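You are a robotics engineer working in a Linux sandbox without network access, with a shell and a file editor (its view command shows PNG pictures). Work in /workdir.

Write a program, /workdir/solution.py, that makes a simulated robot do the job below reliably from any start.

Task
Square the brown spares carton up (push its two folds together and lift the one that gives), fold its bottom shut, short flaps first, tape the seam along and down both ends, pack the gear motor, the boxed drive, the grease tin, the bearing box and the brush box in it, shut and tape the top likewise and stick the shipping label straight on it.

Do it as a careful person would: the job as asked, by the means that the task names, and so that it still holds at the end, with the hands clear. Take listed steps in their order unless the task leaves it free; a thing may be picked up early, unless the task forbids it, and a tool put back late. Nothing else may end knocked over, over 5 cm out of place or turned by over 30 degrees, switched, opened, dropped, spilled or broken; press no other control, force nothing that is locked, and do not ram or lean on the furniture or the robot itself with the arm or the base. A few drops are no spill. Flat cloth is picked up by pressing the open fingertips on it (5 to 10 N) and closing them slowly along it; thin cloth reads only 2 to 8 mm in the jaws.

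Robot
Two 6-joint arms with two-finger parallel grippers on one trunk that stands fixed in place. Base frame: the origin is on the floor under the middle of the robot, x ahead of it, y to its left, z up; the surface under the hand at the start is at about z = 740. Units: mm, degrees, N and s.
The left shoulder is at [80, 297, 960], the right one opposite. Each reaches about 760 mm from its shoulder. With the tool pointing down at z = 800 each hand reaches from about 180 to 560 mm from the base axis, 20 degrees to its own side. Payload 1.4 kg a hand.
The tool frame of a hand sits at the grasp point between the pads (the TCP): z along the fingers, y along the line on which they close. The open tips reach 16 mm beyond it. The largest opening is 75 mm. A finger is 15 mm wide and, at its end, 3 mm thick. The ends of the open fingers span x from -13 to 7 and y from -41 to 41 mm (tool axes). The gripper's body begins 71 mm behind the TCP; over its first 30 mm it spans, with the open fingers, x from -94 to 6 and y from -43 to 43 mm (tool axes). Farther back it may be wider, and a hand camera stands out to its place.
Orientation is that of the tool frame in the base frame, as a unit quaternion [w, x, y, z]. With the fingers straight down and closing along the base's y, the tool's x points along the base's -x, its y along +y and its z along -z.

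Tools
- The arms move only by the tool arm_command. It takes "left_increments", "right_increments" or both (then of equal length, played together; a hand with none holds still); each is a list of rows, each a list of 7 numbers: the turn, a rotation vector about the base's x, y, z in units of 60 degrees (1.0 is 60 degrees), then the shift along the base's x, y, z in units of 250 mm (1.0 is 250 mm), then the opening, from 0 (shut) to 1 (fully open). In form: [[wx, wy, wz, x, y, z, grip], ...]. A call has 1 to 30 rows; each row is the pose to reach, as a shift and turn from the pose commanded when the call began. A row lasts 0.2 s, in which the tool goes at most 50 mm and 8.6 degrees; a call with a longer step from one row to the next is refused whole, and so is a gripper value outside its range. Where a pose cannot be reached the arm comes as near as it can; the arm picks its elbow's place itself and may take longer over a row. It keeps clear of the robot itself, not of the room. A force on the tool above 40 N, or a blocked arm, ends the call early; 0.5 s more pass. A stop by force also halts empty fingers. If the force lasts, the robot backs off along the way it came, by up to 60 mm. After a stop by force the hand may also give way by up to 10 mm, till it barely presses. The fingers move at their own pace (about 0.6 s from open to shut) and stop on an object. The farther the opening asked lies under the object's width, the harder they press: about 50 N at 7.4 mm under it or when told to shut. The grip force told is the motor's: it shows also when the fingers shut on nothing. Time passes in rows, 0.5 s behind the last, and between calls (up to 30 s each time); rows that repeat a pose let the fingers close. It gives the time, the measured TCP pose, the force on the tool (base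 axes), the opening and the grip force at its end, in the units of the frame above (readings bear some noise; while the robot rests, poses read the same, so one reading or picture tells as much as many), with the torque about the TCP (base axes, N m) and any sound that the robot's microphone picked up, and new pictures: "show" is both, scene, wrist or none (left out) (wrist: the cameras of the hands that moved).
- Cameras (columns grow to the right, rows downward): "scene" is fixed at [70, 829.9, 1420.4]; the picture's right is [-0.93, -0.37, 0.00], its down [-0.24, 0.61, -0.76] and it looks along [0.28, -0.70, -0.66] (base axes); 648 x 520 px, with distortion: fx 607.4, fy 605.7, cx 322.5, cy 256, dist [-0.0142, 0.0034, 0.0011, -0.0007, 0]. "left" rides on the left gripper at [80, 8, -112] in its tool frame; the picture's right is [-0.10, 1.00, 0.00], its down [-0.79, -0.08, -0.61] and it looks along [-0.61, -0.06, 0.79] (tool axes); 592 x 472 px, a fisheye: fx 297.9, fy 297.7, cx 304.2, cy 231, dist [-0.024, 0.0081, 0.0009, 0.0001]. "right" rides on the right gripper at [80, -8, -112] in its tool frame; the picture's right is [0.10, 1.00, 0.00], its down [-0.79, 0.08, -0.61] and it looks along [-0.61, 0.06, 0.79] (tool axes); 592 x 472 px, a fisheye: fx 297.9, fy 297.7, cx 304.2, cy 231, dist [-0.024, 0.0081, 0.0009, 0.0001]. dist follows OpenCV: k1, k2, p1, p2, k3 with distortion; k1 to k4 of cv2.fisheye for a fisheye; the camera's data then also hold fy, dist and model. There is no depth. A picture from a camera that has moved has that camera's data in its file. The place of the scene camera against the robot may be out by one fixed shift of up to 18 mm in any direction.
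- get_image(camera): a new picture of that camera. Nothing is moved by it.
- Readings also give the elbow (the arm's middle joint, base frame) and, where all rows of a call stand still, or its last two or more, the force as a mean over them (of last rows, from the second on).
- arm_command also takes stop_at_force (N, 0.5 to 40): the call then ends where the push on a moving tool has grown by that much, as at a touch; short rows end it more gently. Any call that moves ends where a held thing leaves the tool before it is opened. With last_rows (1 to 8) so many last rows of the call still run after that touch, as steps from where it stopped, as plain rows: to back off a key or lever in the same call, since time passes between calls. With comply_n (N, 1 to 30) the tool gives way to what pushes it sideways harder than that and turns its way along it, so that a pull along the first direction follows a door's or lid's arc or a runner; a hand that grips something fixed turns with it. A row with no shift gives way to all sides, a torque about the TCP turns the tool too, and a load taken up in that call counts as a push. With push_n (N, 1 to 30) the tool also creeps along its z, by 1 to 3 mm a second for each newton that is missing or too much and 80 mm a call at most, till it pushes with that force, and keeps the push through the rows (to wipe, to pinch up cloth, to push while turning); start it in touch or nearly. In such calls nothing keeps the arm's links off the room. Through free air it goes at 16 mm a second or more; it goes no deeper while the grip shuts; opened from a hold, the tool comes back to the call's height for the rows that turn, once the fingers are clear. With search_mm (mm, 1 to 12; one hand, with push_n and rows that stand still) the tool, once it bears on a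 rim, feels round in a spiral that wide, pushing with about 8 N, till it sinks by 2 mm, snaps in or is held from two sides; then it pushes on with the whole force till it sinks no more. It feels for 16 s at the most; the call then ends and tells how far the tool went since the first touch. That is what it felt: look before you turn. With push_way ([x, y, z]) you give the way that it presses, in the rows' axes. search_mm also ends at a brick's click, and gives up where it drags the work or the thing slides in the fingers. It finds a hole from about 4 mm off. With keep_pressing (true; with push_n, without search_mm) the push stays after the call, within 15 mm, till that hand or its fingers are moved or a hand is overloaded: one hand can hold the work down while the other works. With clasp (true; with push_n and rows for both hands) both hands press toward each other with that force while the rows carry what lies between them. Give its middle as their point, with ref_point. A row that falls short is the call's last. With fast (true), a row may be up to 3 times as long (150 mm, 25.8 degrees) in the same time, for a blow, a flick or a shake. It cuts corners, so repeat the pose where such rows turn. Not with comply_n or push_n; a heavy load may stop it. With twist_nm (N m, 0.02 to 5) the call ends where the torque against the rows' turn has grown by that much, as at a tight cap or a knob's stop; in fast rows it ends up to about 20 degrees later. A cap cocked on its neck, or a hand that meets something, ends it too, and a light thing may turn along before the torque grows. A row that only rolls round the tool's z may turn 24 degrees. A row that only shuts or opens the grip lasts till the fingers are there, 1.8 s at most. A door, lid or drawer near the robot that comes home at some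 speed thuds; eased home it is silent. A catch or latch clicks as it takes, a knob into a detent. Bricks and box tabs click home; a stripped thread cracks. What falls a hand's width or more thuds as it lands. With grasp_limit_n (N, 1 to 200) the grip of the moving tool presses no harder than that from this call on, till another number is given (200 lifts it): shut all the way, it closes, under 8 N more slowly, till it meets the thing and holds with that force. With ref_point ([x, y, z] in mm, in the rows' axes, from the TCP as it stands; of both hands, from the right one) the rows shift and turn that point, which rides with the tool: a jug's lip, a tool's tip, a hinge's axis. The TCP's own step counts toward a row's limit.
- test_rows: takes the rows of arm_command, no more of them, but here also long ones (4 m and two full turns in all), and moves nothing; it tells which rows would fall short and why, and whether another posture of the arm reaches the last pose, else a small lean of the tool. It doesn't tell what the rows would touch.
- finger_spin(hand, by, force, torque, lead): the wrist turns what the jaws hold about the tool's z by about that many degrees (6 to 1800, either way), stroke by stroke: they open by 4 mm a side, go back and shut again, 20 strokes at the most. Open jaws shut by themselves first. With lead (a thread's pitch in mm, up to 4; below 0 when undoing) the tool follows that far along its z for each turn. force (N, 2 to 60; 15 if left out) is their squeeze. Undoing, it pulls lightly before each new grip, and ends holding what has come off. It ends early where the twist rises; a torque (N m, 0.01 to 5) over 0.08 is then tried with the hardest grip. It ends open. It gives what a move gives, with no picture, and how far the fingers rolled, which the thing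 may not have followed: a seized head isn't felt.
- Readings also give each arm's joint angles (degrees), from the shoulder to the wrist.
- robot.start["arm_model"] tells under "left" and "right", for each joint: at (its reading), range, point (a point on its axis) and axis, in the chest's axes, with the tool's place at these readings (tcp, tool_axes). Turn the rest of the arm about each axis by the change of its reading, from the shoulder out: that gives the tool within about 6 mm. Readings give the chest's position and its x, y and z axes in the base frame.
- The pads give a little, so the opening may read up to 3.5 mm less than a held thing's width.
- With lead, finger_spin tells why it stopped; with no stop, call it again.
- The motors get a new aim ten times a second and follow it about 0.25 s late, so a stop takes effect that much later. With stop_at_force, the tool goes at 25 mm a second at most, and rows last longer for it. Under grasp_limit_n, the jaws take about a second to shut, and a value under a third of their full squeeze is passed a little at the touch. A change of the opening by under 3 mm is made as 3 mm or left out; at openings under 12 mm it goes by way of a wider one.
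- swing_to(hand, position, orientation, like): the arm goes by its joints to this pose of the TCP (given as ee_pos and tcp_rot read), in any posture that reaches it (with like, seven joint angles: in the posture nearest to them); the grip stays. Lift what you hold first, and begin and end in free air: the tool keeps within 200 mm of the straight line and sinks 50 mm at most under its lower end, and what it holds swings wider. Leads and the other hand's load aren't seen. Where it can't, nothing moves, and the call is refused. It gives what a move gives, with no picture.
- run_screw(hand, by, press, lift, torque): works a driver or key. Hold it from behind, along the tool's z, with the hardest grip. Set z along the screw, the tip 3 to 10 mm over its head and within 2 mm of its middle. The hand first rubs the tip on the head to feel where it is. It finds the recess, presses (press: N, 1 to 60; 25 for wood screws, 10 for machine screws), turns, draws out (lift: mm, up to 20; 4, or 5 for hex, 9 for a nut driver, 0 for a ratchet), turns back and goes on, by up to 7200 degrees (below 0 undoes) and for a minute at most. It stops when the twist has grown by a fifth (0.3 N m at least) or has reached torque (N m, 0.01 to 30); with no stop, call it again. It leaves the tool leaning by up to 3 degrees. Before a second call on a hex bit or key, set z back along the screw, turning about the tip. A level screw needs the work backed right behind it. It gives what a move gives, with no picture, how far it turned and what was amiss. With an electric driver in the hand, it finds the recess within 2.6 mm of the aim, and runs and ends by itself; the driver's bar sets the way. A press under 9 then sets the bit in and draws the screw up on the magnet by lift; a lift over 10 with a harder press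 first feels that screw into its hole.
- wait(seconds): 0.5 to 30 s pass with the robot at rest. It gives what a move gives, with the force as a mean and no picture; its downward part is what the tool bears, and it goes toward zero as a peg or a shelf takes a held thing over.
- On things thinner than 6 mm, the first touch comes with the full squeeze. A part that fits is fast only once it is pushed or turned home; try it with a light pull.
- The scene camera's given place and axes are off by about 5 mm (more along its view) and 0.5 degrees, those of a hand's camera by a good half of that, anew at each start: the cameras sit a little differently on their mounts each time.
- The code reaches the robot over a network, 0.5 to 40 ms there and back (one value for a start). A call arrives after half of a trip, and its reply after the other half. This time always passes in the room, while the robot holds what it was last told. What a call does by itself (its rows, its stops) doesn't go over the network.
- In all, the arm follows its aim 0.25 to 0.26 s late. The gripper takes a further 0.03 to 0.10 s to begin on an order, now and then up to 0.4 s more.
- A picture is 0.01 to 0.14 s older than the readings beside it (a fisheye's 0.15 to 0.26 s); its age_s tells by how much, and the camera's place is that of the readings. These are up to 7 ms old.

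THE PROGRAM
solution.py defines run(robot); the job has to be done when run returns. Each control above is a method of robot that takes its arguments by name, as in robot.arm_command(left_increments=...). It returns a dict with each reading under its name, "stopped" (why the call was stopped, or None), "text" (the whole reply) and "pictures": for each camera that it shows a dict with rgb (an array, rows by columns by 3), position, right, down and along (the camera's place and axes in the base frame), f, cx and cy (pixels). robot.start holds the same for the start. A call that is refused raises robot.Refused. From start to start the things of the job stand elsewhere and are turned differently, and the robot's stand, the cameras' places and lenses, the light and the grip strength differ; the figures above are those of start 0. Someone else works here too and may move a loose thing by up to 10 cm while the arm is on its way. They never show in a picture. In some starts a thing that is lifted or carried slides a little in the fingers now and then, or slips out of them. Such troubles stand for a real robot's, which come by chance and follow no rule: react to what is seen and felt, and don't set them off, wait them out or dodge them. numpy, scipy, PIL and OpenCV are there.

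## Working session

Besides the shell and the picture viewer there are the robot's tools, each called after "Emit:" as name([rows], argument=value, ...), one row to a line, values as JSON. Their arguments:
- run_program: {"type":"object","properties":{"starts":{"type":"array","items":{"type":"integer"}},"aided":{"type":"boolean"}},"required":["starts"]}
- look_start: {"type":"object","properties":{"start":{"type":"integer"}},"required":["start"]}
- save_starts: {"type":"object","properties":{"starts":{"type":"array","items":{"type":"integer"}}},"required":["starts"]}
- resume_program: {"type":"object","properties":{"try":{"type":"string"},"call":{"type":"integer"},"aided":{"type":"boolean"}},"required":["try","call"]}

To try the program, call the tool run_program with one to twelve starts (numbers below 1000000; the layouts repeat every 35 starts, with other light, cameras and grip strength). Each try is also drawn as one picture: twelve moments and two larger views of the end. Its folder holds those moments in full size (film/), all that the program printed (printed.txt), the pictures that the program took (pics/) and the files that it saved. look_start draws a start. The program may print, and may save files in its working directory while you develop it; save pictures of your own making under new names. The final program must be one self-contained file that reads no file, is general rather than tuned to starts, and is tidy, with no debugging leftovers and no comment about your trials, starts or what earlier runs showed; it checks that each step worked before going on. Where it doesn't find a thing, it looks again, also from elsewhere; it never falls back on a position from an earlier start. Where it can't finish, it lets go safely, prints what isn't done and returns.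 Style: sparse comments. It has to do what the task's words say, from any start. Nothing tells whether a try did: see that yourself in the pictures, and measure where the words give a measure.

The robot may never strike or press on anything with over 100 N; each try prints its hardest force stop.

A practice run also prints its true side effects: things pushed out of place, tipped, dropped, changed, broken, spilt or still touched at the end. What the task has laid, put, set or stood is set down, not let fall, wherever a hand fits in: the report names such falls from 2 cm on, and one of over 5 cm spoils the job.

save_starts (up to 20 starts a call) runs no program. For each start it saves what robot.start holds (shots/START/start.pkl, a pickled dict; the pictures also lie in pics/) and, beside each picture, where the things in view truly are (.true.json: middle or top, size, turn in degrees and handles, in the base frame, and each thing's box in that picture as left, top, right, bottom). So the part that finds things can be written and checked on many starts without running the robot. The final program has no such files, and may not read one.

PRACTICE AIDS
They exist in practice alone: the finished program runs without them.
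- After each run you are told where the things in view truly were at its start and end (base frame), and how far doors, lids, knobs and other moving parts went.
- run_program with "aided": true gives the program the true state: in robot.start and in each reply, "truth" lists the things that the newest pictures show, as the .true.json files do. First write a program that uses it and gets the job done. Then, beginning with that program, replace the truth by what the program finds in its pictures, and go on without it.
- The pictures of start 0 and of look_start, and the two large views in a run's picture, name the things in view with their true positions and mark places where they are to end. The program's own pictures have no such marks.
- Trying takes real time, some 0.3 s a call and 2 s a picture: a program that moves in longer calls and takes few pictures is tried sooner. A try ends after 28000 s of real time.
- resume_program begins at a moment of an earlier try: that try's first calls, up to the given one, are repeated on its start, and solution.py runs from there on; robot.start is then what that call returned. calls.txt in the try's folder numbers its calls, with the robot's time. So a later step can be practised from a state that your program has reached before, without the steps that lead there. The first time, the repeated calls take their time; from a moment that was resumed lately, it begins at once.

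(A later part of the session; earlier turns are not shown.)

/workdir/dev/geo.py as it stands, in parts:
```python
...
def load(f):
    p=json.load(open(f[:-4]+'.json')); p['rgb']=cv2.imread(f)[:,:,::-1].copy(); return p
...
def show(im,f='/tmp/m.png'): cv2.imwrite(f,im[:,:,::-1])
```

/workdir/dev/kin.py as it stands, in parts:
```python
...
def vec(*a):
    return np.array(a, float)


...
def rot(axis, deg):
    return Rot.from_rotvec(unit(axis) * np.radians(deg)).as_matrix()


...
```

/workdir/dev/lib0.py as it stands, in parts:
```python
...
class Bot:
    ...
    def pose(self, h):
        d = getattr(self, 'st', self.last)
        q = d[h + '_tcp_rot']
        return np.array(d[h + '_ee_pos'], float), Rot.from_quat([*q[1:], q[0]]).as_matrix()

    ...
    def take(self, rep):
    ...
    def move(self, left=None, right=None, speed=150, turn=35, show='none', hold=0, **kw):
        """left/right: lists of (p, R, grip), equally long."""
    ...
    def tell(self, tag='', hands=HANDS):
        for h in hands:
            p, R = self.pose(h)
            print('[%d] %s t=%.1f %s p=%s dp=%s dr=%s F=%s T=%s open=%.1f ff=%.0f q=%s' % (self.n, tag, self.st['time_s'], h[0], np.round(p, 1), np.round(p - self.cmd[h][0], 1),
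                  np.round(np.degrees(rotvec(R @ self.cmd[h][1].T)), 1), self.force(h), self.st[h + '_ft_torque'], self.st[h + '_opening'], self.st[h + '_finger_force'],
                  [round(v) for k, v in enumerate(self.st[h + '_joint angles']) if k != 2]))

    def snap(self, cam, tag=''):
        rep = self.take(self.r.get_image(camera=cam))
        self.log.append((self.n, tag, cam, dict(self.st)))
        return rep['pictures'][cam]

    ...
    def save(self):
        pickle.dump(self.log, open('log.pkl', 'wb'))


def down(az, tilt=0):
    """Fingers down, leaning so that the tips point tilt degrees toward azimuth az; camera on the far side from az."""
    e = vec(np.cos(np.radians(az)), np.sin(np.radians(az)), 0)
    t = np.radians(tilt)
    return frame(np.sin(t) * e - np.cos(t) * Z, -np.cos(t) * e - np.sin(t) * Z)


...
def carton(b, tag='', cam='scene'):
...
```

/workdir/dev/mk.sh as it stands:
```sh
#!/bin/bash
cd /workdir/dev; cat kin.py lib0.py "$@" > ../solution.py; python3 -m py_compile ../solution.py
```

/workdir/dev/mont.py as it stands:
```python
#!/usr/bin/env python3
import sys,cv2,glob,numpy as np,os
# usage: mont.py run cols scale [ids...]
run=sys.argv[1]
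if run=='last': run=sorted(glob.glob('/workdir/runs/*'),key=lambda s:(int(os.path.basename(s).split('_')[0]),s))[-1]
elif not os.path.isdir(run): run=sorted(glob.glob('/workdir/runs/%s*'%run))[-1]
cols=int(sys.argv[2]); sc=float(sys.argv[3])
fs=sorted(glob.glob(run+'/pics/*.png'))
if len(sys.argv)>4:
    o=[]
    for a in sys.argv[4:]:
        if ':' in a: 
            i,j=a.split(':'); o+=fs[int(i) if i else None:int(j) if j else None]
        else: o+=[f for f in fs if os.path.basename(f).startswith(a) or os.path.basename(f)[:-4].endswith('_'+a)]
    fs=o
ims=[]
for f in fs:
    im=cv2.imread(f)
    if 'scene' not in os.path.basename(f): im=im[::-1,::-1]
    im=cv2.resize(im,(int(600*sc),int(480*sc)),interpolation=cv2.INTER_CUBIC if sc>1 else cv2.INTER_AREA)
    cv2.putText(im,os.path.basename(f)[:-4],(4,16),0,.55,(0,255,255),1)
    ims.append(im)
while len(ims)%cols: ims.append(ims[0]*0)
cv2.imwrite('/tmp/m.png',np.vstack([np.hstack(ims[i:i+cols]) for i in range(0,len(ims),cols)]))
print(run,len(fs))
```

View /tmp/m.png

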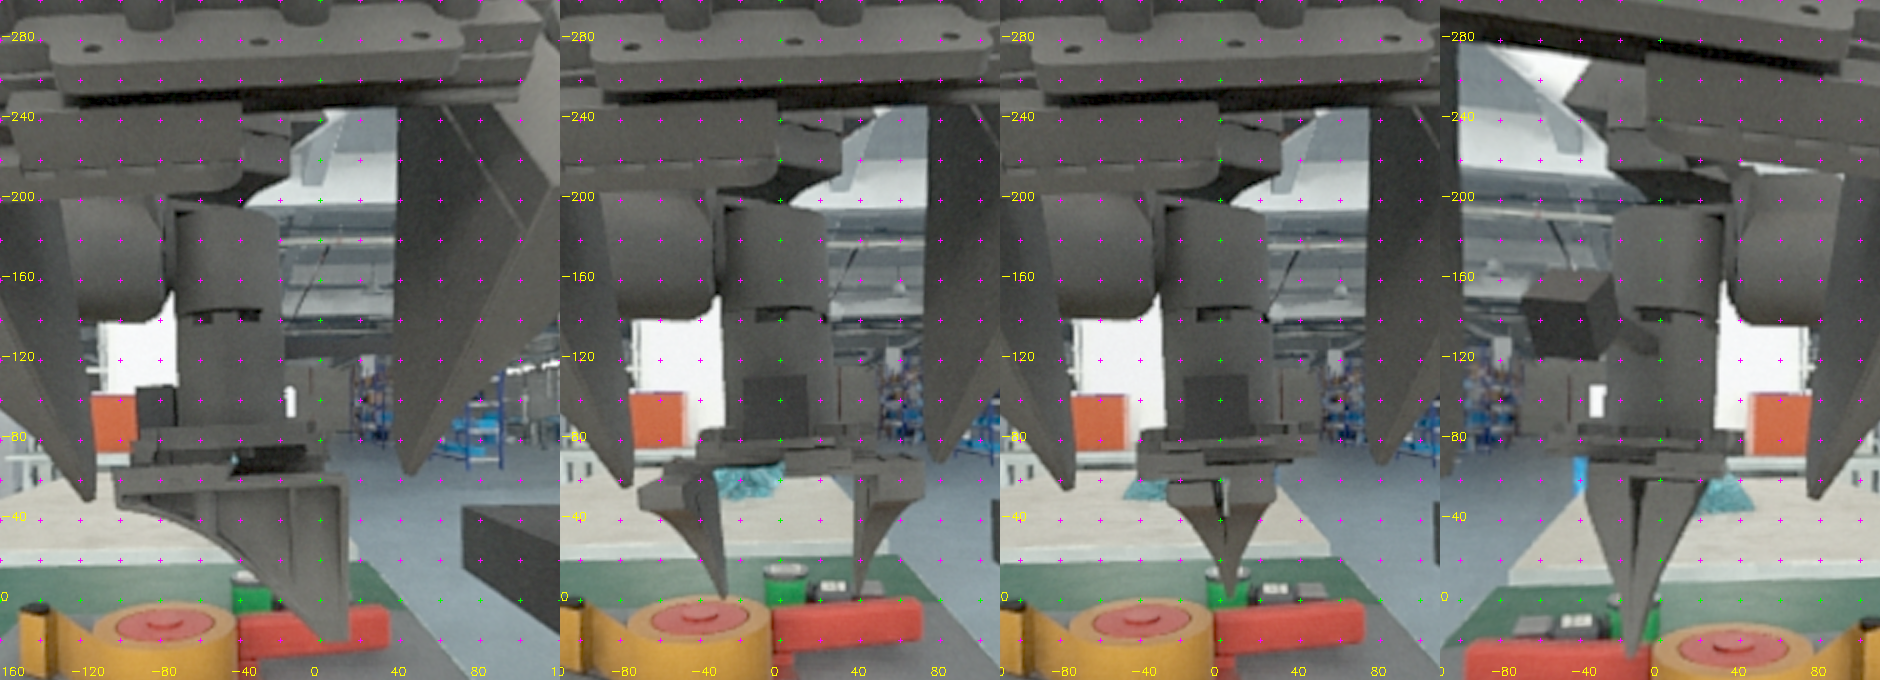

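```bash
cd /workdir; cat >> dev/lib0.py <<'E'

def tip(p, R, g=0):
    return (np.asarray(p, float) - 16 * R[:, 2], R, g)

def tipnow(b, h):
    p, R = b.pose(h)
    return p + 16 * R[:, 2]

E
cat > dev/e3.py <<'E'
def run(robot):
    b = Bot(robot)
    RL = rot(X, -35) @ down(0, 35)
    RRf = lambda a: rot(X, a) @ down(0, 35)
    RR = RRf(15)
    b.move(left=[tip(vec(360,220,870), RL), tip(vec(360,215,755), RL)], right=[tip(vec(360,-212,870), RR),tip(vec(360,-212,755), RR)]); b.tell()
    b.move(left=[tip(vec(360,215,735), RL)], right=[tip(vec(360,-212,735), RR)], speed=30); b.tell()
    b.move(left=[tip(vec(360,180,735), RL)], right=[tip(vec(360,-180,738), RR)], speed=30); b.tell()
    b.snap('left'); b.snap('right')
    carton(b)
    arc = lambda a, r=145: vec(360, -35 - r * np.cos(np.radians(a)), 742 + r * np.sin(np.radians(a)))
    for a0, a1 in [(0,10),(10,30),(30,60),(60,90)]:
        b.move(right=[tip(arc(a), RRf(15 + a/3)) for a in np.linspace(a0,a1,4)[1:]], speed=60); b.tell()
        carton(b)
    b.snap('left'); b.snap('right')
    b.move(right=[tip(arc(90)+vec(0,-100,30), RRf(45))], speed=60); b.tell()
    carton(b)
    b.take(robot.wait(seconds=5))
    carton(b)
    b.save()
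E
dev/mk.sh e3.py; cat > dev/pr.sh <<'E'
#!/bin/bash
cut -c1-${1:-190} $(ls -d /workdir/runs/* | sort -t/ -k4 -n | tail -1)/printed.txt
E
chmod +x dev/pr.sh
```

```text
(no output)
```

Emit:
run_program(starts=[5], aided=true)

```text
start 5: the program ran to its end; ended at 21 s after 20 calls; force stops 1, the hardest at 40 N; side effects: so carton right is still touched; so carton left is still touched; picture: runs/009_start5/film.png
truly, at the start (base frame, mm): brown spares carton middle [385.0, 80.0, 742.0], turned -90.0 degrees; gear motor middle [311.0, -405.0, 760.0], turned -94.0 degrees; brown spares carton inside top [340.0, 80.0, 823.0], turned -90.0 degrees; boxed drive middle [587.0, 87.0, 756.0], turned -173.0 degrees; grease tin middle [374.0, -472.0, 760.0], turned 178.0 degrees; bearing box middle [252.0, 440.0, 754.0], turned -60.0 degrees; brush box middle [502.0, 400.0, 751.0], turned -91.0 degrees; shipping label middle [505.0, 295.0, 815.0], turned -90.0 degrees; label feeder middle [531.0, 295.0, 777.0], turned -90.0 degrees; brown spares carton left wall middle [385.0, 115.0, 748.0], turned to 2.0 degrees (shut 90.0, open 0.0); red tape gun middle [409.0, -296.0, 769.0], turned 10.0 degrees; brown spares carton left bottom flap middle [298.0, 115.0, 748.0], turned to 0.0 degrees (shut 90.0, open 0.0); brown spares carton left top flap middle [472.0, 115.0, 748.0], turned to 0.0 degrees (shut 90.0, open 0.0); brown spares carton front bottom flap middle [294.0, 80.0, 742.0], turned to 0.0 degrees (shut 90.0, open 0.0); brown spares carton front top flap middle [476.0, 80.0, 742.0], turned to 0.0 degrees (shut 90.0, open 0.0); brown spares carton right bottom flap middle [298.0, -115.0, 745.0], turned to -0.0 degrees (shut 90.0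, open 0.0)
truly, at the end (base frame, mm): brown spares carton middle [392.0, 112.0, 790.0], turned -91.0 degrees; gear motor middle [311.0, -405.0, 760.0], turned -94.0 degrees; brown spares carton inside top [348.0, 147.0, 864.0], turned -91.0 degrees; boxed drive middle [587.0, 87.0, 756.0], turned -173.0 degrees; grease tin middle [374.0, -472.0, 760.0], turned 178.0 degrees; bearing box middle [252.0, 440.0, 754.0], turned -60.0 degrees; brush box middle [502.0, 400.0, 751.0], turned -91.0 degrees; shipping label middle [505.0, 295.0, 815.0], turned -90.0 degrees; brown spares carton left wall middle [393.0, 146.0, 782.0], turned to 2.1 degrees (shut 90.0, open 0.0); brown spares carton left bottom flap middle [305.0, 147.0, 782.0], turned to 0.0 degrees (shut 90.0, open 0.0); brown spares carton right wall middle [390.0, -64.0, 876.0], turned to 2.0 degrees (shut 90.0, open 0.0); brown spares carton right bottom flap middle [303.0, -62.0, 876.0], turned to -0.0 degrees (shut 90.0, open 0.0); brown spares carton front bottom flap middle [301.0, 113.0, 790.0], turned to -0.0 degrees (shut 90.0, open 0.0); brown spares carton back wall middle [390.0, -29.0, 867.0], turned to 178.0 degrees (shut 90.0, open 0.0); brown spares carton back bottom flap middle [299.0, -28.0, 867.0], turned to 0.0 degrees (shut 90.0, open 0.0); brown spares carton left top flap middle [480.0, 145.0, 781.0], turned to 0.3 degrees (shut 90.0, open 0.0)
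truly, parts that move: brown spares carton left wall turns from 90 (shut) to 0 (open) degrees: 2 at the start, 2 to 2.1 on the way, 2.1 at the end; brown spares carton left bottom flap turns from 90 (shut) to 0 (open) degrees: 0 at the start, 0 to 0 on the way, 0 at the end; brown spares carton left top flap turns from 90 (shut) to 0 (open) degrees: 0 at the start, -0.7 to 0.3 on the way, 0.3 at the end; brown spares carton front bottom flap turns from 90 (shut) to 0 (open) degrees: 0 at the start, 0 to 0 on the way, -0 at the end; brown spares carton front top flap turns from 90 (shut) to 0 (open) degrees: 0 at the start, 0 to 0 on the way, 0 at the end; brown spares carton right bottom flap turns from 90 (shut) to 0 (open) degrees: -0 at the start, -0 to -0 on the way, -0 at the end; brown spares carton right wall turns from 90 (shut) to 0 (open) degrees: 2 at the start, 2 to 2 on the way, 2 at the end; brown spares carton back wall turns from 90 (shut) to 0 (open) degrees: 178 at the start, 178 to 178 on the way, 178 at the end
0, 21]
[3]  t=5.6 r p=[ 352.2 -213.5  758.7] dp=[0. 0. 0.] dr=[0. 0. 0.] F=[-1.2 -0.8  2. ] T=[-0.03, 0.02, 0.04] open=0.0 ff=40 q=[12, 18, 156, -32, 88, 19]
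   CARTON  c=[385.0, 80.0, 742.0] yaw=-90.0 tilt=0 bbf=0 bw=178 fbf=0 lbf=0 ltf=0 lw=2 rbf=0 rw=2
[7]  t=7.1 l p=[353.3 217.1 752.9] dp=[ 1.5  4.  -1.7] dr=[ 1.1 -0.   1.1] F=[0.2 0.  0.9] T=[-0.03, -0.02, 0.02] open=0.0 ff=0 q=[-2, 30, 157, -48, 62, 21]
[7]  t=7.1 r p=[ 347.4 -186.7  773.6] dp=[-3.4 -4.8 -6. ] dr=[-1.8  0.7 -0.4] F=[-0.4  0.  -2.2] T=[-0.06, 0.0, -0.02] open=0.0 ff=40 q=[16, 14, 154, -26, 86, 23]
   CARTON  c=[386.0, 90.0, 745.0] yaw=-91.0 tilt=2 bbf=0 bw=178 fbf=0 lbf=0 ltf=0 lw=2 rbf=0 rw=2
[9]  t=8.9 l p=[354.  218.2 752.7] dp=[ 2.2  5.1 -1.9] dr=[1.3 0.1 1.4] F=[-0.7  1.8  2.4] T=[0.02, 0.02, 0.0] open=0.0 ff=0 q=[-2, 30, 157, -48, 62, 21]
[9]  t=8.9 r p=[ 349.7 -181.3  817. ] dp=[ -1.1 -15.2  -9.4] dr=[-3.5  0.5 -2.1] F=[-0.3 -2.5 -1.9] T=[-0.11, -0.09, 0.0] open=0.0 ff=40 q=[15, 3, 152, -15, 83, 27]
   CARTON  c=[387.0, 93.0, 758.0] yaw=-91.0 tilt=8 bbf=0 bw=178 fbf=0 lbf=0 ltf=0 lw=2 rbf=0 rw=2
[11]  t=11.2 l p=[357.6 226.  751.9] dp=[ 5.8 12.9 -2.7] dr=[ 2.2 -0.5  3. ] F=[-2.9  6.   7.1] T=[-0.04, 0.08, 0.03] open=0.0 ff=0 q=[-3, 30, 157, -48, 63, 21]
[11]  t=11.2 r p=[ 365.  -159.4  861.7] dp=[ 14.2 -44.4 -16.6] dr=[-8.9 -0.8 -7.6] F=[  0.4 -12.    2.4] T=[-0.18, 0.01, -0.08] open=0.0 ff=40 q=[19, -4, 148, -8, 86, 36]
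   CARTON  c=[395.0, 106.0, 771.0] yaw=-89.0 tilt=15 bbf=0 bw=178 fbf=0 lbf=0 ltf=0 lw=2 rbf=0 rw=2
[13]  t=13.6 l p=[358.2 228.2 751.3] dp=[ 6.4 15.1 -3.3] dr=[ 2.5 -0.4  3.4] F=[-3.8  7.2  8. ] T=[-0.02, 0.02, 0.02] open=0.0 ff=0 q=[-3, 30, 157, -48, 63, 21]
[13]  t=13.6 r p=[ 395.1 -145.9  867.8] dp=[  44.3 -101.6  -28.5] dr=[-18.8  -4.1 -20.7] F=[  0.1 -27.5   8.1] T=[-0.21, 0.0, -0.03] open=0.0 ff=40 q=[25, 0, 146, -15, 102, 47]
   CARTON  c=[405.0, 113.0, 773.0] yaw=-84.0 tilt=16 bbf=0 bw=178 fbf=0 lbf=0 ltf=0 lw=2 rbf=0 rw=2
[17]  t=15.9 l p=[358.  227.2 752.3] dp=[ 6.2 14.1 -2.3] dr=[ 2.2 -0.6  3.1] F=[-2.   4.   5.1] T=[0.08, -0.01, 0.01] open=0.0 ff=0 q=[-3, 30, 157, -49, 63, 21]
[17]  t=15.9 r p=[ 350.3 -144.1  920.7] dp=[-0.5  0.2 -5.6] dr=[-0.1  0.8 -0.3] F=[ 0.7  0.5 -0.8] T=[-0.03, 0.02, -0.05] open=0.0 ff=40 q=[10, -12, 148, -4, 62, 38]
   CARTON  c=[392.0, 112.0, 790.0] yaw=-91.0 tilt=25 bbf=0 bw=178 fbf=0 lbf=0 ltf=0 lw=2 rbf=0 rtf=0 rw=2
   CARTON  c=[392.0, 112.0, 790.0] yaw=-91.0 tilt=25 bbf=0 bw=178 fbf=0 lbf=0 ltf=0 lw=2 rbf=0 rtf=0 rw=2
```

```bash
cd /workdir; dev/mont.py last 4 .8 3:; dev/pr.sh | head -12
```

```text
/workdir/runs/009_start5 11
[1]  t=3.0 l p=[351.4 224.6 767. ] dp=[0.6 2.1 1.3] dr=[ 0.1 -0.4  0.1] F=[0.9 0.  1.8] T=[0.02, 0.08, -0.01] open=0.0 ff=40 q=[-4, 24, 156, -39, 59, 18]
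[1]  t=3.0 r p=[ 353.3 -215.3  769.8] dp=[2.5 0.1 2.1] dr=[ 0.1 -0.2  0.2] F=[0.1 0.4 0.5] T=[-0.02, 0.01, 0.04] open=0.0 ff=40 q=[10, 15, 154, -28, 84, 17]
[2]  t=4.3 l p=[349.6 222.4 750.9] dp=[-1.2 -0.1  5.2] dr=[-0.5 -0.2 -0.1] F=[-2.8  2.9  6.9] T=[0.01, 0.01, 0.02] open=0.0 ff=39 q=[-4, 30, 157, -45, 59, 18]
[2]  t=4.3 r p=[ 352.6 -215.5  757.1] dp=[ 1.8 -0.1  9.4] dr=[ 0.7 -0.9  0.1] F=[-10.5  -4.9  21.1] T=[-0.03, 0.11, -0.04] open=0.0 ff=40 q=[10, 20, 156, -34, 83, 17]
STOPPED stopped in row 4 (left hand): the force on the tool passed its limit at 40 N (the readings are from after the stop); the commanded pose is now the measured one
[3]  t=5.6 l p=[351.8 213.1 754.6] dp=[0. 0. 0.] dr=[0. 0. 0.] F=[-0.5 -0.6  2.1] T=[0.03, -0.01, -0.01] open=9.8 ff=0 q=[-2, 30, 157, -48, 60, 21]
[3]  t=5.6 r p=[ 352.2 -213.5  758.7] dp=[0. 0. 0.] dr=[0. 0. 0.] F=[-1.2 -0.8  2. ] T=[-0.03, 0.02, 0.04] open=0.0 ff=40 q=[12, 18, 156, -32, 88, 19]
   CARTON  c=[385.0, 80.0, 742.0] yaw=-90.0 tilt=0 bbf=0 bw=178 fbf=0 lbf=0 ltf=0 lw=2 rbf=0 rw=2
[7]  t=7.1 l p=[353.3 217.1 752.9] dp=[ 1.5  4.  -1.7] dr=[ 1.1 -0.   1.1] F=[0.2 0.  0.9] T=[-0.03, -0.02, 0.02] open=0.0 ff=0 q=[-2, 30, 157, -48, 62, 21]
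[7]  t=7.1 r p=[ 347.4 -186.7  773.6] dp=[-3.4 -4.8 -6. ] dr=[-1.8  0.7 -0.4] F=[-0.4  0.  -2.2] T=[-0.06, 0.0, -0.02] open=0.0 ff=40 q=[16, 14, 154, -26, 86, 23]
   CARTON  c=[386.0, 90.0, 745.0] yaw=-91.0 tilt=2 bbf=0 bw=178 fbf=0 lbf=0 ltf=0 lw=2 rbf=0 rw=2
[9]  t=8.9 l p=[354.  218.2 752.7] dp=[ 2.2  5.1 -1.9] dr=[1.3 0.1 1.4] F=[-0.7  1.8  2.4] T=[0.02, 0.02, 0.0] open=0.0 ff=0 q=[-2, 30, 157, -48, 62, 21]
```

View /tmp/m.png

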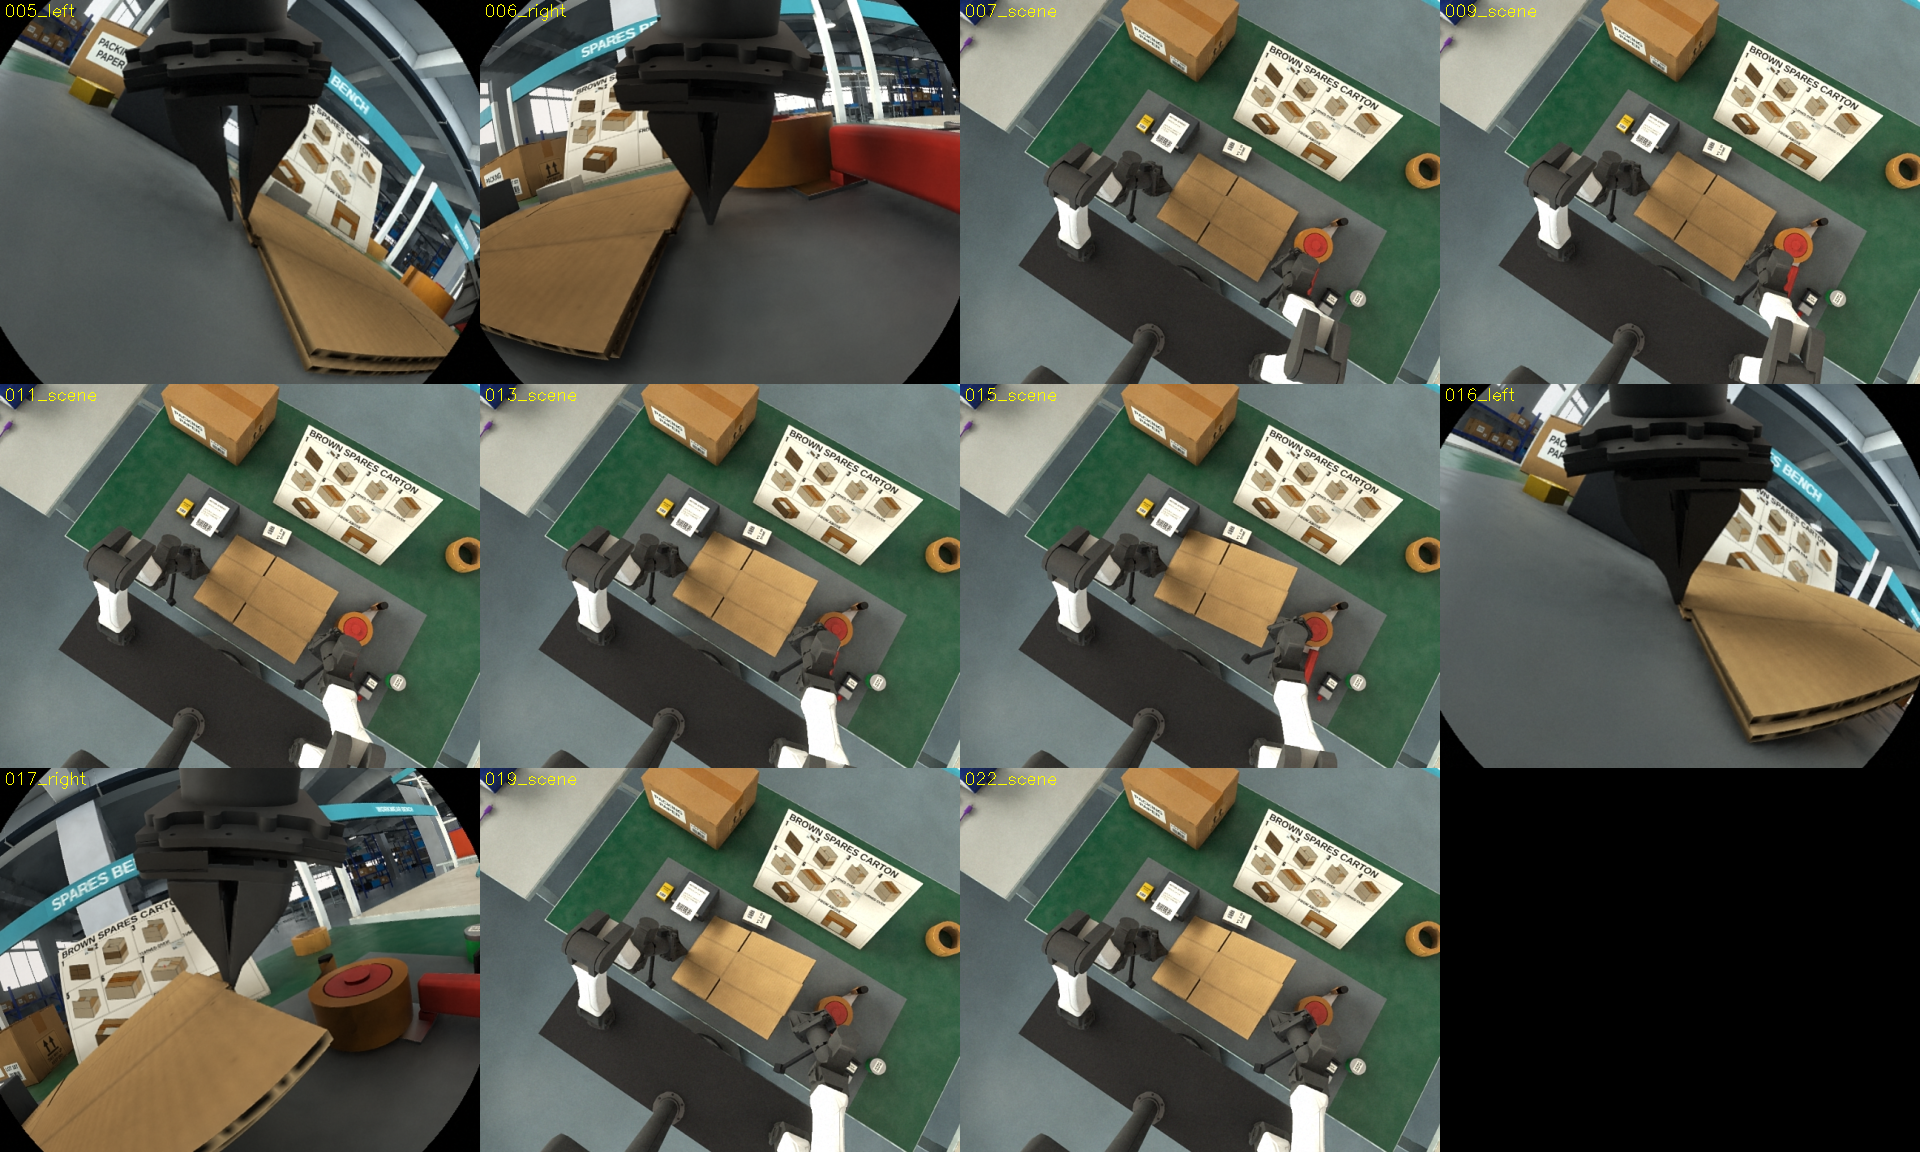

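```bash
cd /workdir/dev; python3 -c "
from geo import *
r='../runs/009_start5/pics/'
f=lambda n,a,b,c,d: cv2.resize(load(r+n+'.png')['rgb'][::-1,::-1][a:b,c:d],None,fx=4,fy=4,interpolation=cv2.INTER_CUBIC)
im=np.vstack([np.hstack([f('005_left',220,472,260,500),f('006_right',220,472,80,320)])]); show(np.clip((im/255.)**.5*255,0,255).astype(np.uint8))
"
```

```text
(no output)
```

View /tmp/m.png

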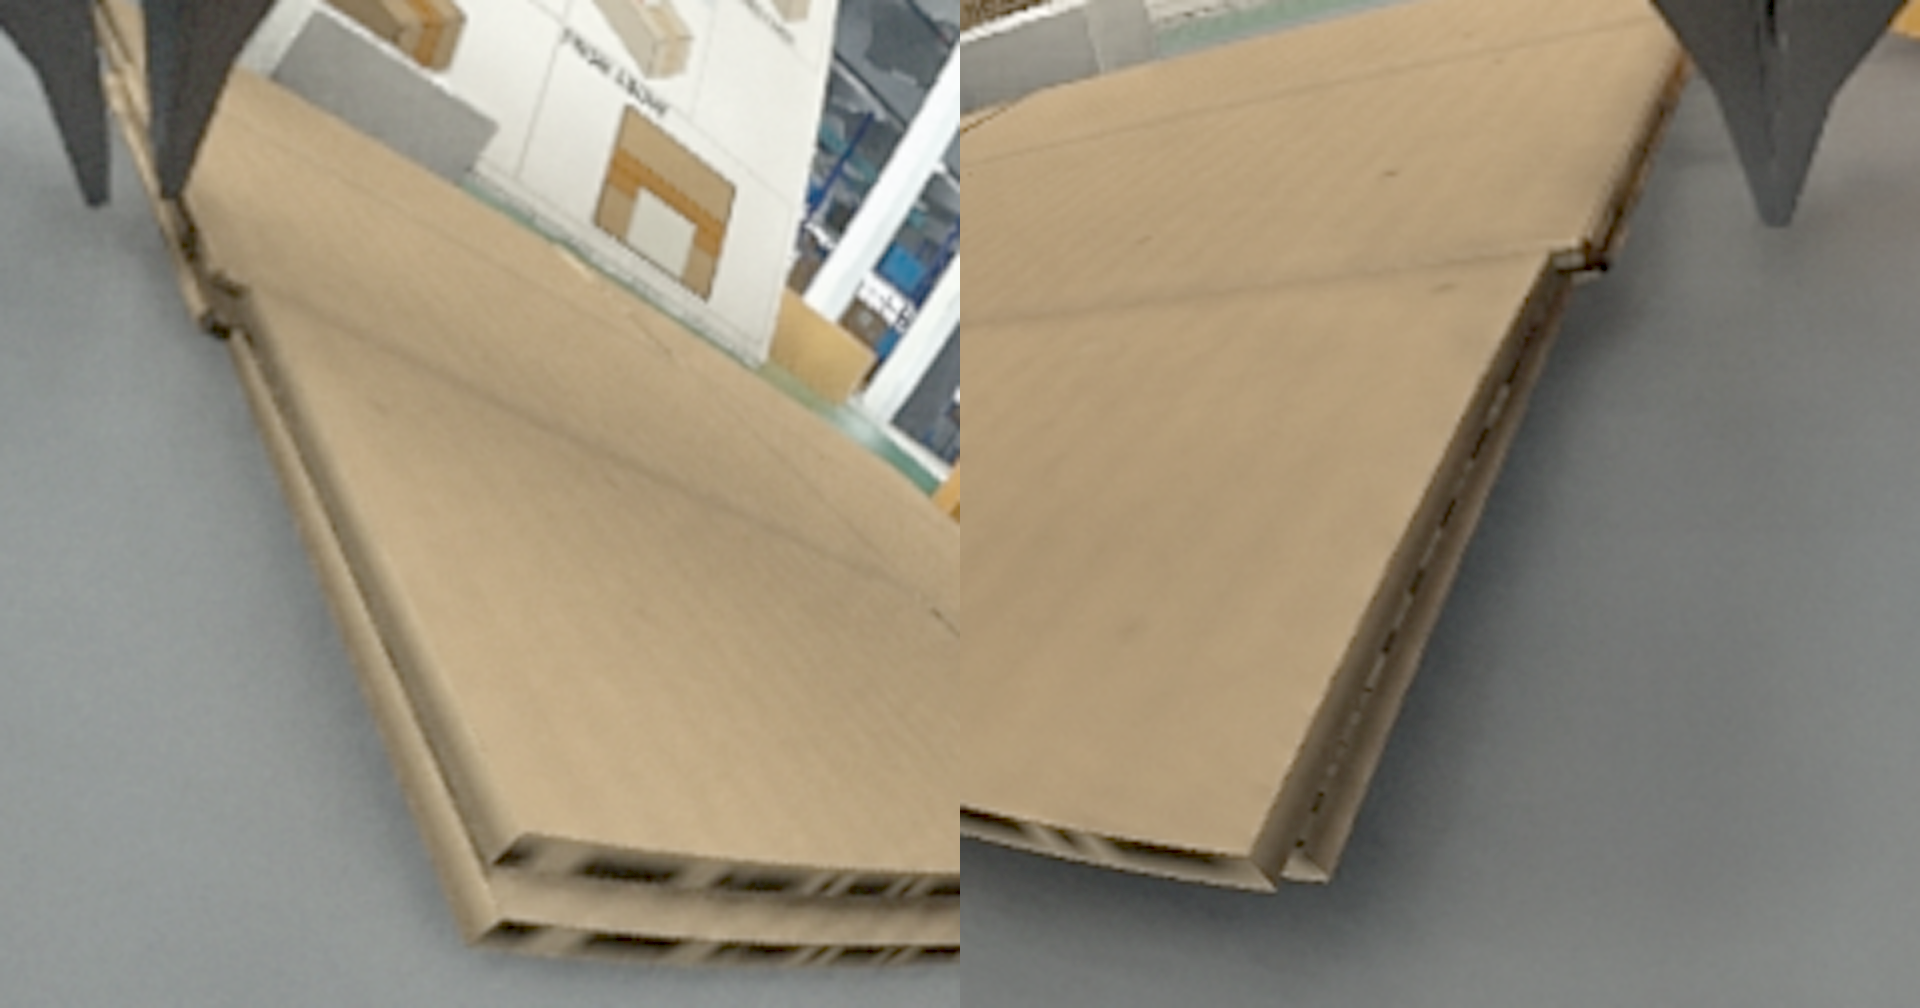

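```bash
cd /workdir; cat >> dev/lib0.py <<'E'

def touch(b, h, R, xy, z0, z1, f=4, g=0):
    b.move(**{h: [tip(vec(*xy, z0), R, g)]}, speed=60)
    b.move(**{h: [tip(vec(*xy, z1), R, g)]}, speed=10, stop_at_force=f)
    b.tell('touch', [h])
    return tipnow(b, h)[2]

E
cat > dev/e3.py <<'E'
def run(robot):
    b = Bot(robot)
    RL = rot(X, -42) @ down(0, 30)
    RRf = lambda a: rot(X, a) @ down(0, 15)
    RR = RRf(25)
    x = 365
    b.move(left=[tip(vec(x,220,870), RL), tip(vec(x,215,765), RL)], right=[tip(vec(x,-212,870), RR),tip(vec(x,-212,765), RR)]); b.tell()
    zl = touch(b, 'left', RL, (x, 212), 755, 730)
    zr = touch(b, 'right', RR, (x, -210), 755, 730)
    print(zl, zr)
    b.move(left=[tip(vec(x,190,zl), RL)], right=[tip(vec(x,-190,zr+2), RR)], speed=30); b.tell()
    b.snap('left'); b.snap('right')
    for k in range(1, 8):
        d = 12 * k
        b.move(left=[tip(vec(x,190-d,zl), rot(X,-d*.15)@RL)], right=[tip(vec(x,-190+d,zr+2+k*1.5), rot(X,d*.15)@RR)], speed=30); b.tell()
        t = carton(b)
        if t['carton left wall']['now'] > 8: break
    b.snap('left'); b.snap('right')
    b.save()
E
dev/mk.sh e3.py
```

```text
(no output)
```

Emit:
run_program(starts=[5], aided=true)

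```text
start 5: the program ran to its end; ended at 17 s after 24 calls; force stops 1, the hardest at 43 N; side effects: so carton is still touched; so carton right is still touched; so carton left is still touched; picture: runs/010_start5/film.png
truly, at the start (base frame, mm): brown spares carton middle [385.0, 80.0, 742.0], turned -90.0 degrees; gear motor middle [311.0, -405.0, 760.0], turned -94.0 degrees; brown spares carton inside top [340.0, 80.0, 823.0], turned -90.0 degrees; boxed drive middle [587.0, 87.0, 756.0], turned -173.0 degrees; grease tin middle [374.0, -472.0, 760.0], turned 178.0 degrees; bearing box middle [252.0, 440.0, 754.0], turned -60.0 degrees; brush box middle [502.0, 400.0, 751.0], turned -91.0 degrees; shipping label middle [505.0, 295.0, 815.0], turned -90.0 degrees; label feeder middle [531.0, 295.0, 777.0], turned -90.0 degrees; brown spares carton left wall middle [385.0, 115.0, 748.0], turned to 2.0 degrees (shut 90.0, open 0.0); red tape gun middle [409.0, -296.0, 769.0], turned 10.0 degrees; brown spares carton left bottom flap middle [298.0, 115.0, 748.0], turned to 0.0 degrees (shut 90.0, open 0.0); brown spares carton left top flap middle [472.0, 115.0, 748.0], turned to 0.0 degrees (shut 90.0, open 0.0); brown spares carton front bottom flap middle [294.0, 80.0, 742.0], turned to 0.0 degrees (shut 90.0, open 0.0); brown spares carton front top flap middle [476.0, 80.0, 742.0], turned to 0.0 degrees (shut 90.0, open 0.0); brown spares carton right bottom flap middle [298.0, -115.0, 745.0], turned to -0.0 degrees (shut 90.0, open 0.0)
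truly, at the end (base frame, mm): gear motor middle [311.0, -405.0, 760.0], turned -94.0 degrees; brown spares carton inside top [388.0, 81.0, 823.0], turned -103.0 degrees; boxed drive middle [602.0, 79.0, 756.0], turned 174.0 degrees; grease tin middle [374.0, -472.0, 760.0], turned 178.0 degrees; brush box middle [502.0, 400.0, 751.0], turned -91.0 degrees; shipping label middle [505.0, 295.0, 815.0], turned -90.0 degrees; brown spares carton left wall middle [440.0, 105.0, 748.0], turned to 2.0 degrees (shut 90.0, open 0.0); brown spares carton right wall middle [386.0, -120.0, 745.0], turned to 2.0 degrees (shut 90.0, open 0.0); brown spares carton left bottom flap middle [354.0, 125.0, 748.0], turned to 0.0 degrees (shut 90.0, open 0.0); brown spares carton right bottom flap middle [301.0, -99.0, 745.0], turned to -0.0 degrees (shut 90.0, open 0.0); red tape gun middle [409.0, -296.0, 769.0], turned 10.0 degrees; brown spares carton back wall middle [394.0, -85.0, 751.0], turned to 178.0 degrees (shut 90.0, open 0.0); brown spares carton front bottom flap middle [343.0, 92.0, 742.0], turned to 0.0 degrees (shut 90.0, open 0.0); brown spares carton back bottom flap middle [306.0, -64.0, 751.0], turned to 0.0 degrees (shut 90.0, open 0.0); brown spares carton right top flap middle [471.0, -140.0, 745.0], turned to -0.0 degrees (shut 90.0, open 0.0); label feeder middle [531.0, 295.0, 777.0], turned -90.0 degrees
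truly, parts that move: brown spares carton left wall turns from 90 (shut) to 0 (open) degrees: 2 at the start, 2 to 2 on the way, 2 at the end; brown spares carton left bottom flap turns from 90 (shut) to 0 (open) degrees: 0 at the start, 0 to 0 on the way, 0 at the end; brown spares carton left top flap turns from 90 (shut) to 0 (open) degrees: 0 at the start, 0 to 0 on the way, 0 at the end; brown spares carton front bottom flap turns from 90 (shut) to 0 (open) degrees: 0 at the start, 0 to 0 on the way, 0 at the end; brown spares carton front top flap turns from 90 (shut) to 0 (open) degrees: 0 at the start, 0 to 0 on the way, 0 at the end; brown spares carton right bottom flap turns from 90 (shut) to 0 (open) degrees: -0 at the start, -0 to -0 on the way, -0 at the end; brown spares carton right wall turns from 90 (shut) to 0 (open) degrees: 2 at the start, 2 to 2 on the way, 2 at the end; brown spares carton back wall turns from 90 (shut) to 0 (open) degrees: 178 at the start, 178 to 178 on the way, 178 at the end
-5.5 -27.5  -7.3] dr=[-5.6  1.4 -1.9] F=[ -1.  -10.6   7.6] T=[-0.07, 0.07, 0.07] open=0.0 ff=40 q=[6, 25, 134, 3, 70, 15]
   CARTON  c=[399.0, 75.0, 742.0] yaw=-94.0 tilt=0 bbf=0 bw=178 fbf=0 lbf=0 ltf=0 lw=2 rbf=0 rw=2
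[13]  t=12.8 l p=[391.5 197.6 754.4] dp=[34.5 33.4  4.4] dr=[ 5.9 -6.6  6.9] F=[-0.8 13.7  5.3] T=[0.05, -0.04, 0.0] open=0.0 ff=40 q=[0, 36, 151, -55, 59, 29]
[13]  t=12.8 r p=[ 351.2 -198.4  760.8] dp=[ -9.7 -36.6  -9.9] dr=[-7.9  2.5 -2.7] F=[ -3.9 -14.2   9.9] T=[-0.04, -0.02, 0.05] open=0.0 ff=40 q=[7, 25, 134, 3, 71, 16]
   CARTON  c=[408.0, 74.0, 743.0] yaw=-97.0 tilt=1 bbf=0 bw=178 fbf=0 lbf=0 ltf=0 lw=2 rbf=0 rw=2
[15]  t=13.7 l p=[405.2 194.6 758.6] dp=[48.2 42.1  8.9] dr=[ 6.9 -9.   9.8] F=[ 0.3 16.2  5.7] T=[0.09, 0.0, 0.03] open=0.0 ff=40 q=[1, 38, 151, -61, 62, 33]
[15]  t=13.7 r p=[ 345.5 -196.5  757.7] dp=[-15.4 -46.3 -14.2] dr=[-10.5   3.9  -3.5] F=[ -5.  -14.5   8.8] T=[-0.15, 0.02, 0.03] open=0.0 ff=40 q=[8, 25, 135, 3, 72, 18]
   CARTON  c=[417.0, 72.0, 745.0] yaw=-100.0 tilt=2 bbf=0 bw=178 fbf=0 lbf=0 ltf=0 lw=2 rbf=0 rw=2
[17]  t=14.7 l p=[410.6 192.3 753.1] dp=[53.6 51.5  3.7] dr=[ 9.  -9.3 12.2] F=[ 0.6 17.5  5.9] T=[0.14, -0.04, 0.03] open=0.0 ff=40 q=[2, 41, 150, -64, 65, 35]
[17]  t=14.7 r p=[ 343.7 -194.9  755.1] dp=[-17.2 -56.3 -18. ] dr=[-12.4   4.6  -4.4] F=[ -4.7 -20.   13.9] T=[-0.06, 0.06, 0.04] open=0.0 ff=40 q=[8, 26, 135, 3, 73, 19]
   CARTON  c=[420.0, 71.0, 743.0] yaw=-101.0 tilt=0 bbf=0 bw=178 fbf=0 lbf=0 ltf=0 lw=2 rbf=0 rw=2
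[19]  t=15.6 l p=[417.9 189.4 752.3] dp=[60.9 60.4  3.3] dr=[10.5 -9.7 15.2] F=[ 1.  20.   5.6] T=[0.09, -0.03, 0.09] open=0.0 ff=40 q=[4, 42, 150, -68, 68, 38]
[19]  t=15.6 r p=[ 343.8 -193.6  754.9] dp=[-17.1 -66.6 -19.5] dr=[-14.5   5.   -5.2] F=[ -6.1 -25.7  20.6] T=[-0.13, 0.04, 0.06] open=0.0 ff=40 q=[9, 26, 135, 3, 73, 20]
   CARTON  c=[426.0, 69.0, 742.0] yaw=-103.0 tilt=0 bbf=0 bw=178 fbf=0 lbf=0 ltf=0 lw=2 rbf=0 rw=2
STOPPED stopped in row 2 (right hand): the force on the tool passed its limit at 43 N (the readings are from after the stop); the commanded pose is now the measured one
[21]  t=16.6 l p=[427.3 197.4 750.8] dp=[0. 0. 0.] dr=[0. 0. 0.] F=[-0.6  0.5  0.1] T=[0.03, -0.05, 0.02] open=0.0 ff=40 q=[4, 44, 150, -71, 71, 38]
[21]  t=16.6 r p=[ 341.4 -201.1  757.1] dp=[0. 0. 0.] dr=[0. 0. 0.] F=[-0.9 -0.9  3. ] T=[-0.08, 0.07, 0.03] open=10.0 ff=1 q=[8, 25, 135, 5, 76, 20]
   CARTON  c=[432.0, 71.0, 742.0] yaw=-104.0 tilt=0 bbf=0 bw=178 fbf=0 lbf=0 lw=2 rbf=0 rw=2
```

```bash
cd /workdir; dev/mont.py last 2 1 3:5 -2:; dev/pr.sh | head -14
```

```text
/workdir/runs/010_start5 4
[1]  t=3.0 l p=[357.2 225.9 776.5] dp=[0.2 1.6 1.2] dr=[ 0.1 -0.5  0. ] F=[0.9 0.5 1.4] T=[0.01, 0.05, -0.03] open=0.0 ff=40 q=[-8, 25, 150, -28, 50, 16]
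[1]  t=3.0 r p=[ 363.2 -219.7  780.2] dp=[ 2.3 -1.2  1.2] dr=[-0.1 -0.5 -0.1] F=[0.  0.5 0.3] T=[-0.02, -0.01, 0.03] open=0.0 ff=40 q=[2, 23, 132, 7, 67, 9]
STOPPED stopped in row 10 (left hand): the force on the tool changed by as much as was asked; the commanded pose now lies on the row's line, as far along as the tool got
[3] touch t=6.2 l p=[355.6 221.2 750.9] dp=[0. 0. 0.] dr=[0. 0. 0.] F=[-0.3  0.8  0.1] T=[0.01, 0.05, -0.03] open=0.0 ff=40 q=[-7, 32, 150, -36, 50, 17]
STOPPED stopped in row 6 (right hand): the force on the tool changed by as much as was asked; the commanded pose now lies on the row's line, as far along as the tool got
[5] touch t=8.6 r p=[ 364.2 -217.5  764.8] dp=[0. 0. 0.] dr=[0. 0. 0.] F=[ 0.3 -0.5  0.3] T=[0.0, -0.02, 0.02] open=0.0 ff=40 q=[2, 26, 133, 4, 66, 9]
740.6304424653025 750.8298561233873
[6]  t=9.9 l p=[360.2 204.2 752.4] dp=[3.2 4.9 1.5] dr=[ 0.2 -0.6  0.6] F=[-0.7  2.6  0.7] T=[0.0, 0.05, 0.0] open=0.0 ff=40 q=[-3, 32, 151, -40, 53, 22]
[6]  t=9.9 r p=[ 359.4 -202.2  763.6] dp=[-1.5 -5.7 -3.2] dr=[-1.3  0.1 -0.5] F=[ 0.2 -1.   0.2] T=[0.0, -0.02, 0.05] open=0.0 ff=40 q=[6, 25, 134, 2, 69, 13]
[9]  t=10.9 l p=[368.8 201.4 752.2] dp=[11.8 13.8  1.6] dr=[ 2.  -2.4  2.1] F=[-0.9  6.5  3.1] T=[0.04, -0.01, 0.01] open=0.0 ff=40 q=[-2, 34, 151, -45, 54, 24]
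[9]  t=10.9 r p=[ 357.5 -202.1  762.8] dp=[ -3.4 -17.1  -5.3] dr=[-3.5  0.7 -0.9] F=[-0.7 -6.   1.8] T=[-0.06, 0.0, 0.05] open=0.0 ff=40 q=[6, 25, 134, 3, 70, 13]
   CARTON  c=[392.0, 76.0, 742.0] yaw=-92.0 tilt=0 bbf=0 bw=178 fbf=0 lbf=0 ltf=0 lw=2 rbf=0 rw=2
[11]  t=11.8 l p=[378.4 199.7 753. ] dp=[21.4 23.8  2.7] dr=[ 3.4 -4.2  4. ] F=[-2.3 10.9  6.2] T=[0.0, 0.01, -0.08] open=0.0 ff=40 q=[-2, 35, 151, -50, 56, 26]
[11]  t=11.8 r p=[ 355.4 -200.9  762.1] dp=[ -5.5 -27.5  -7.3] dr=[-5.6  1.4 -1.9] F=[ -1.  -10.6   7.6] T=[-0.07, 0.07, 0.07] open=0.0 ff=40 q=[6, 25, 134, 3, 70, 15]
```

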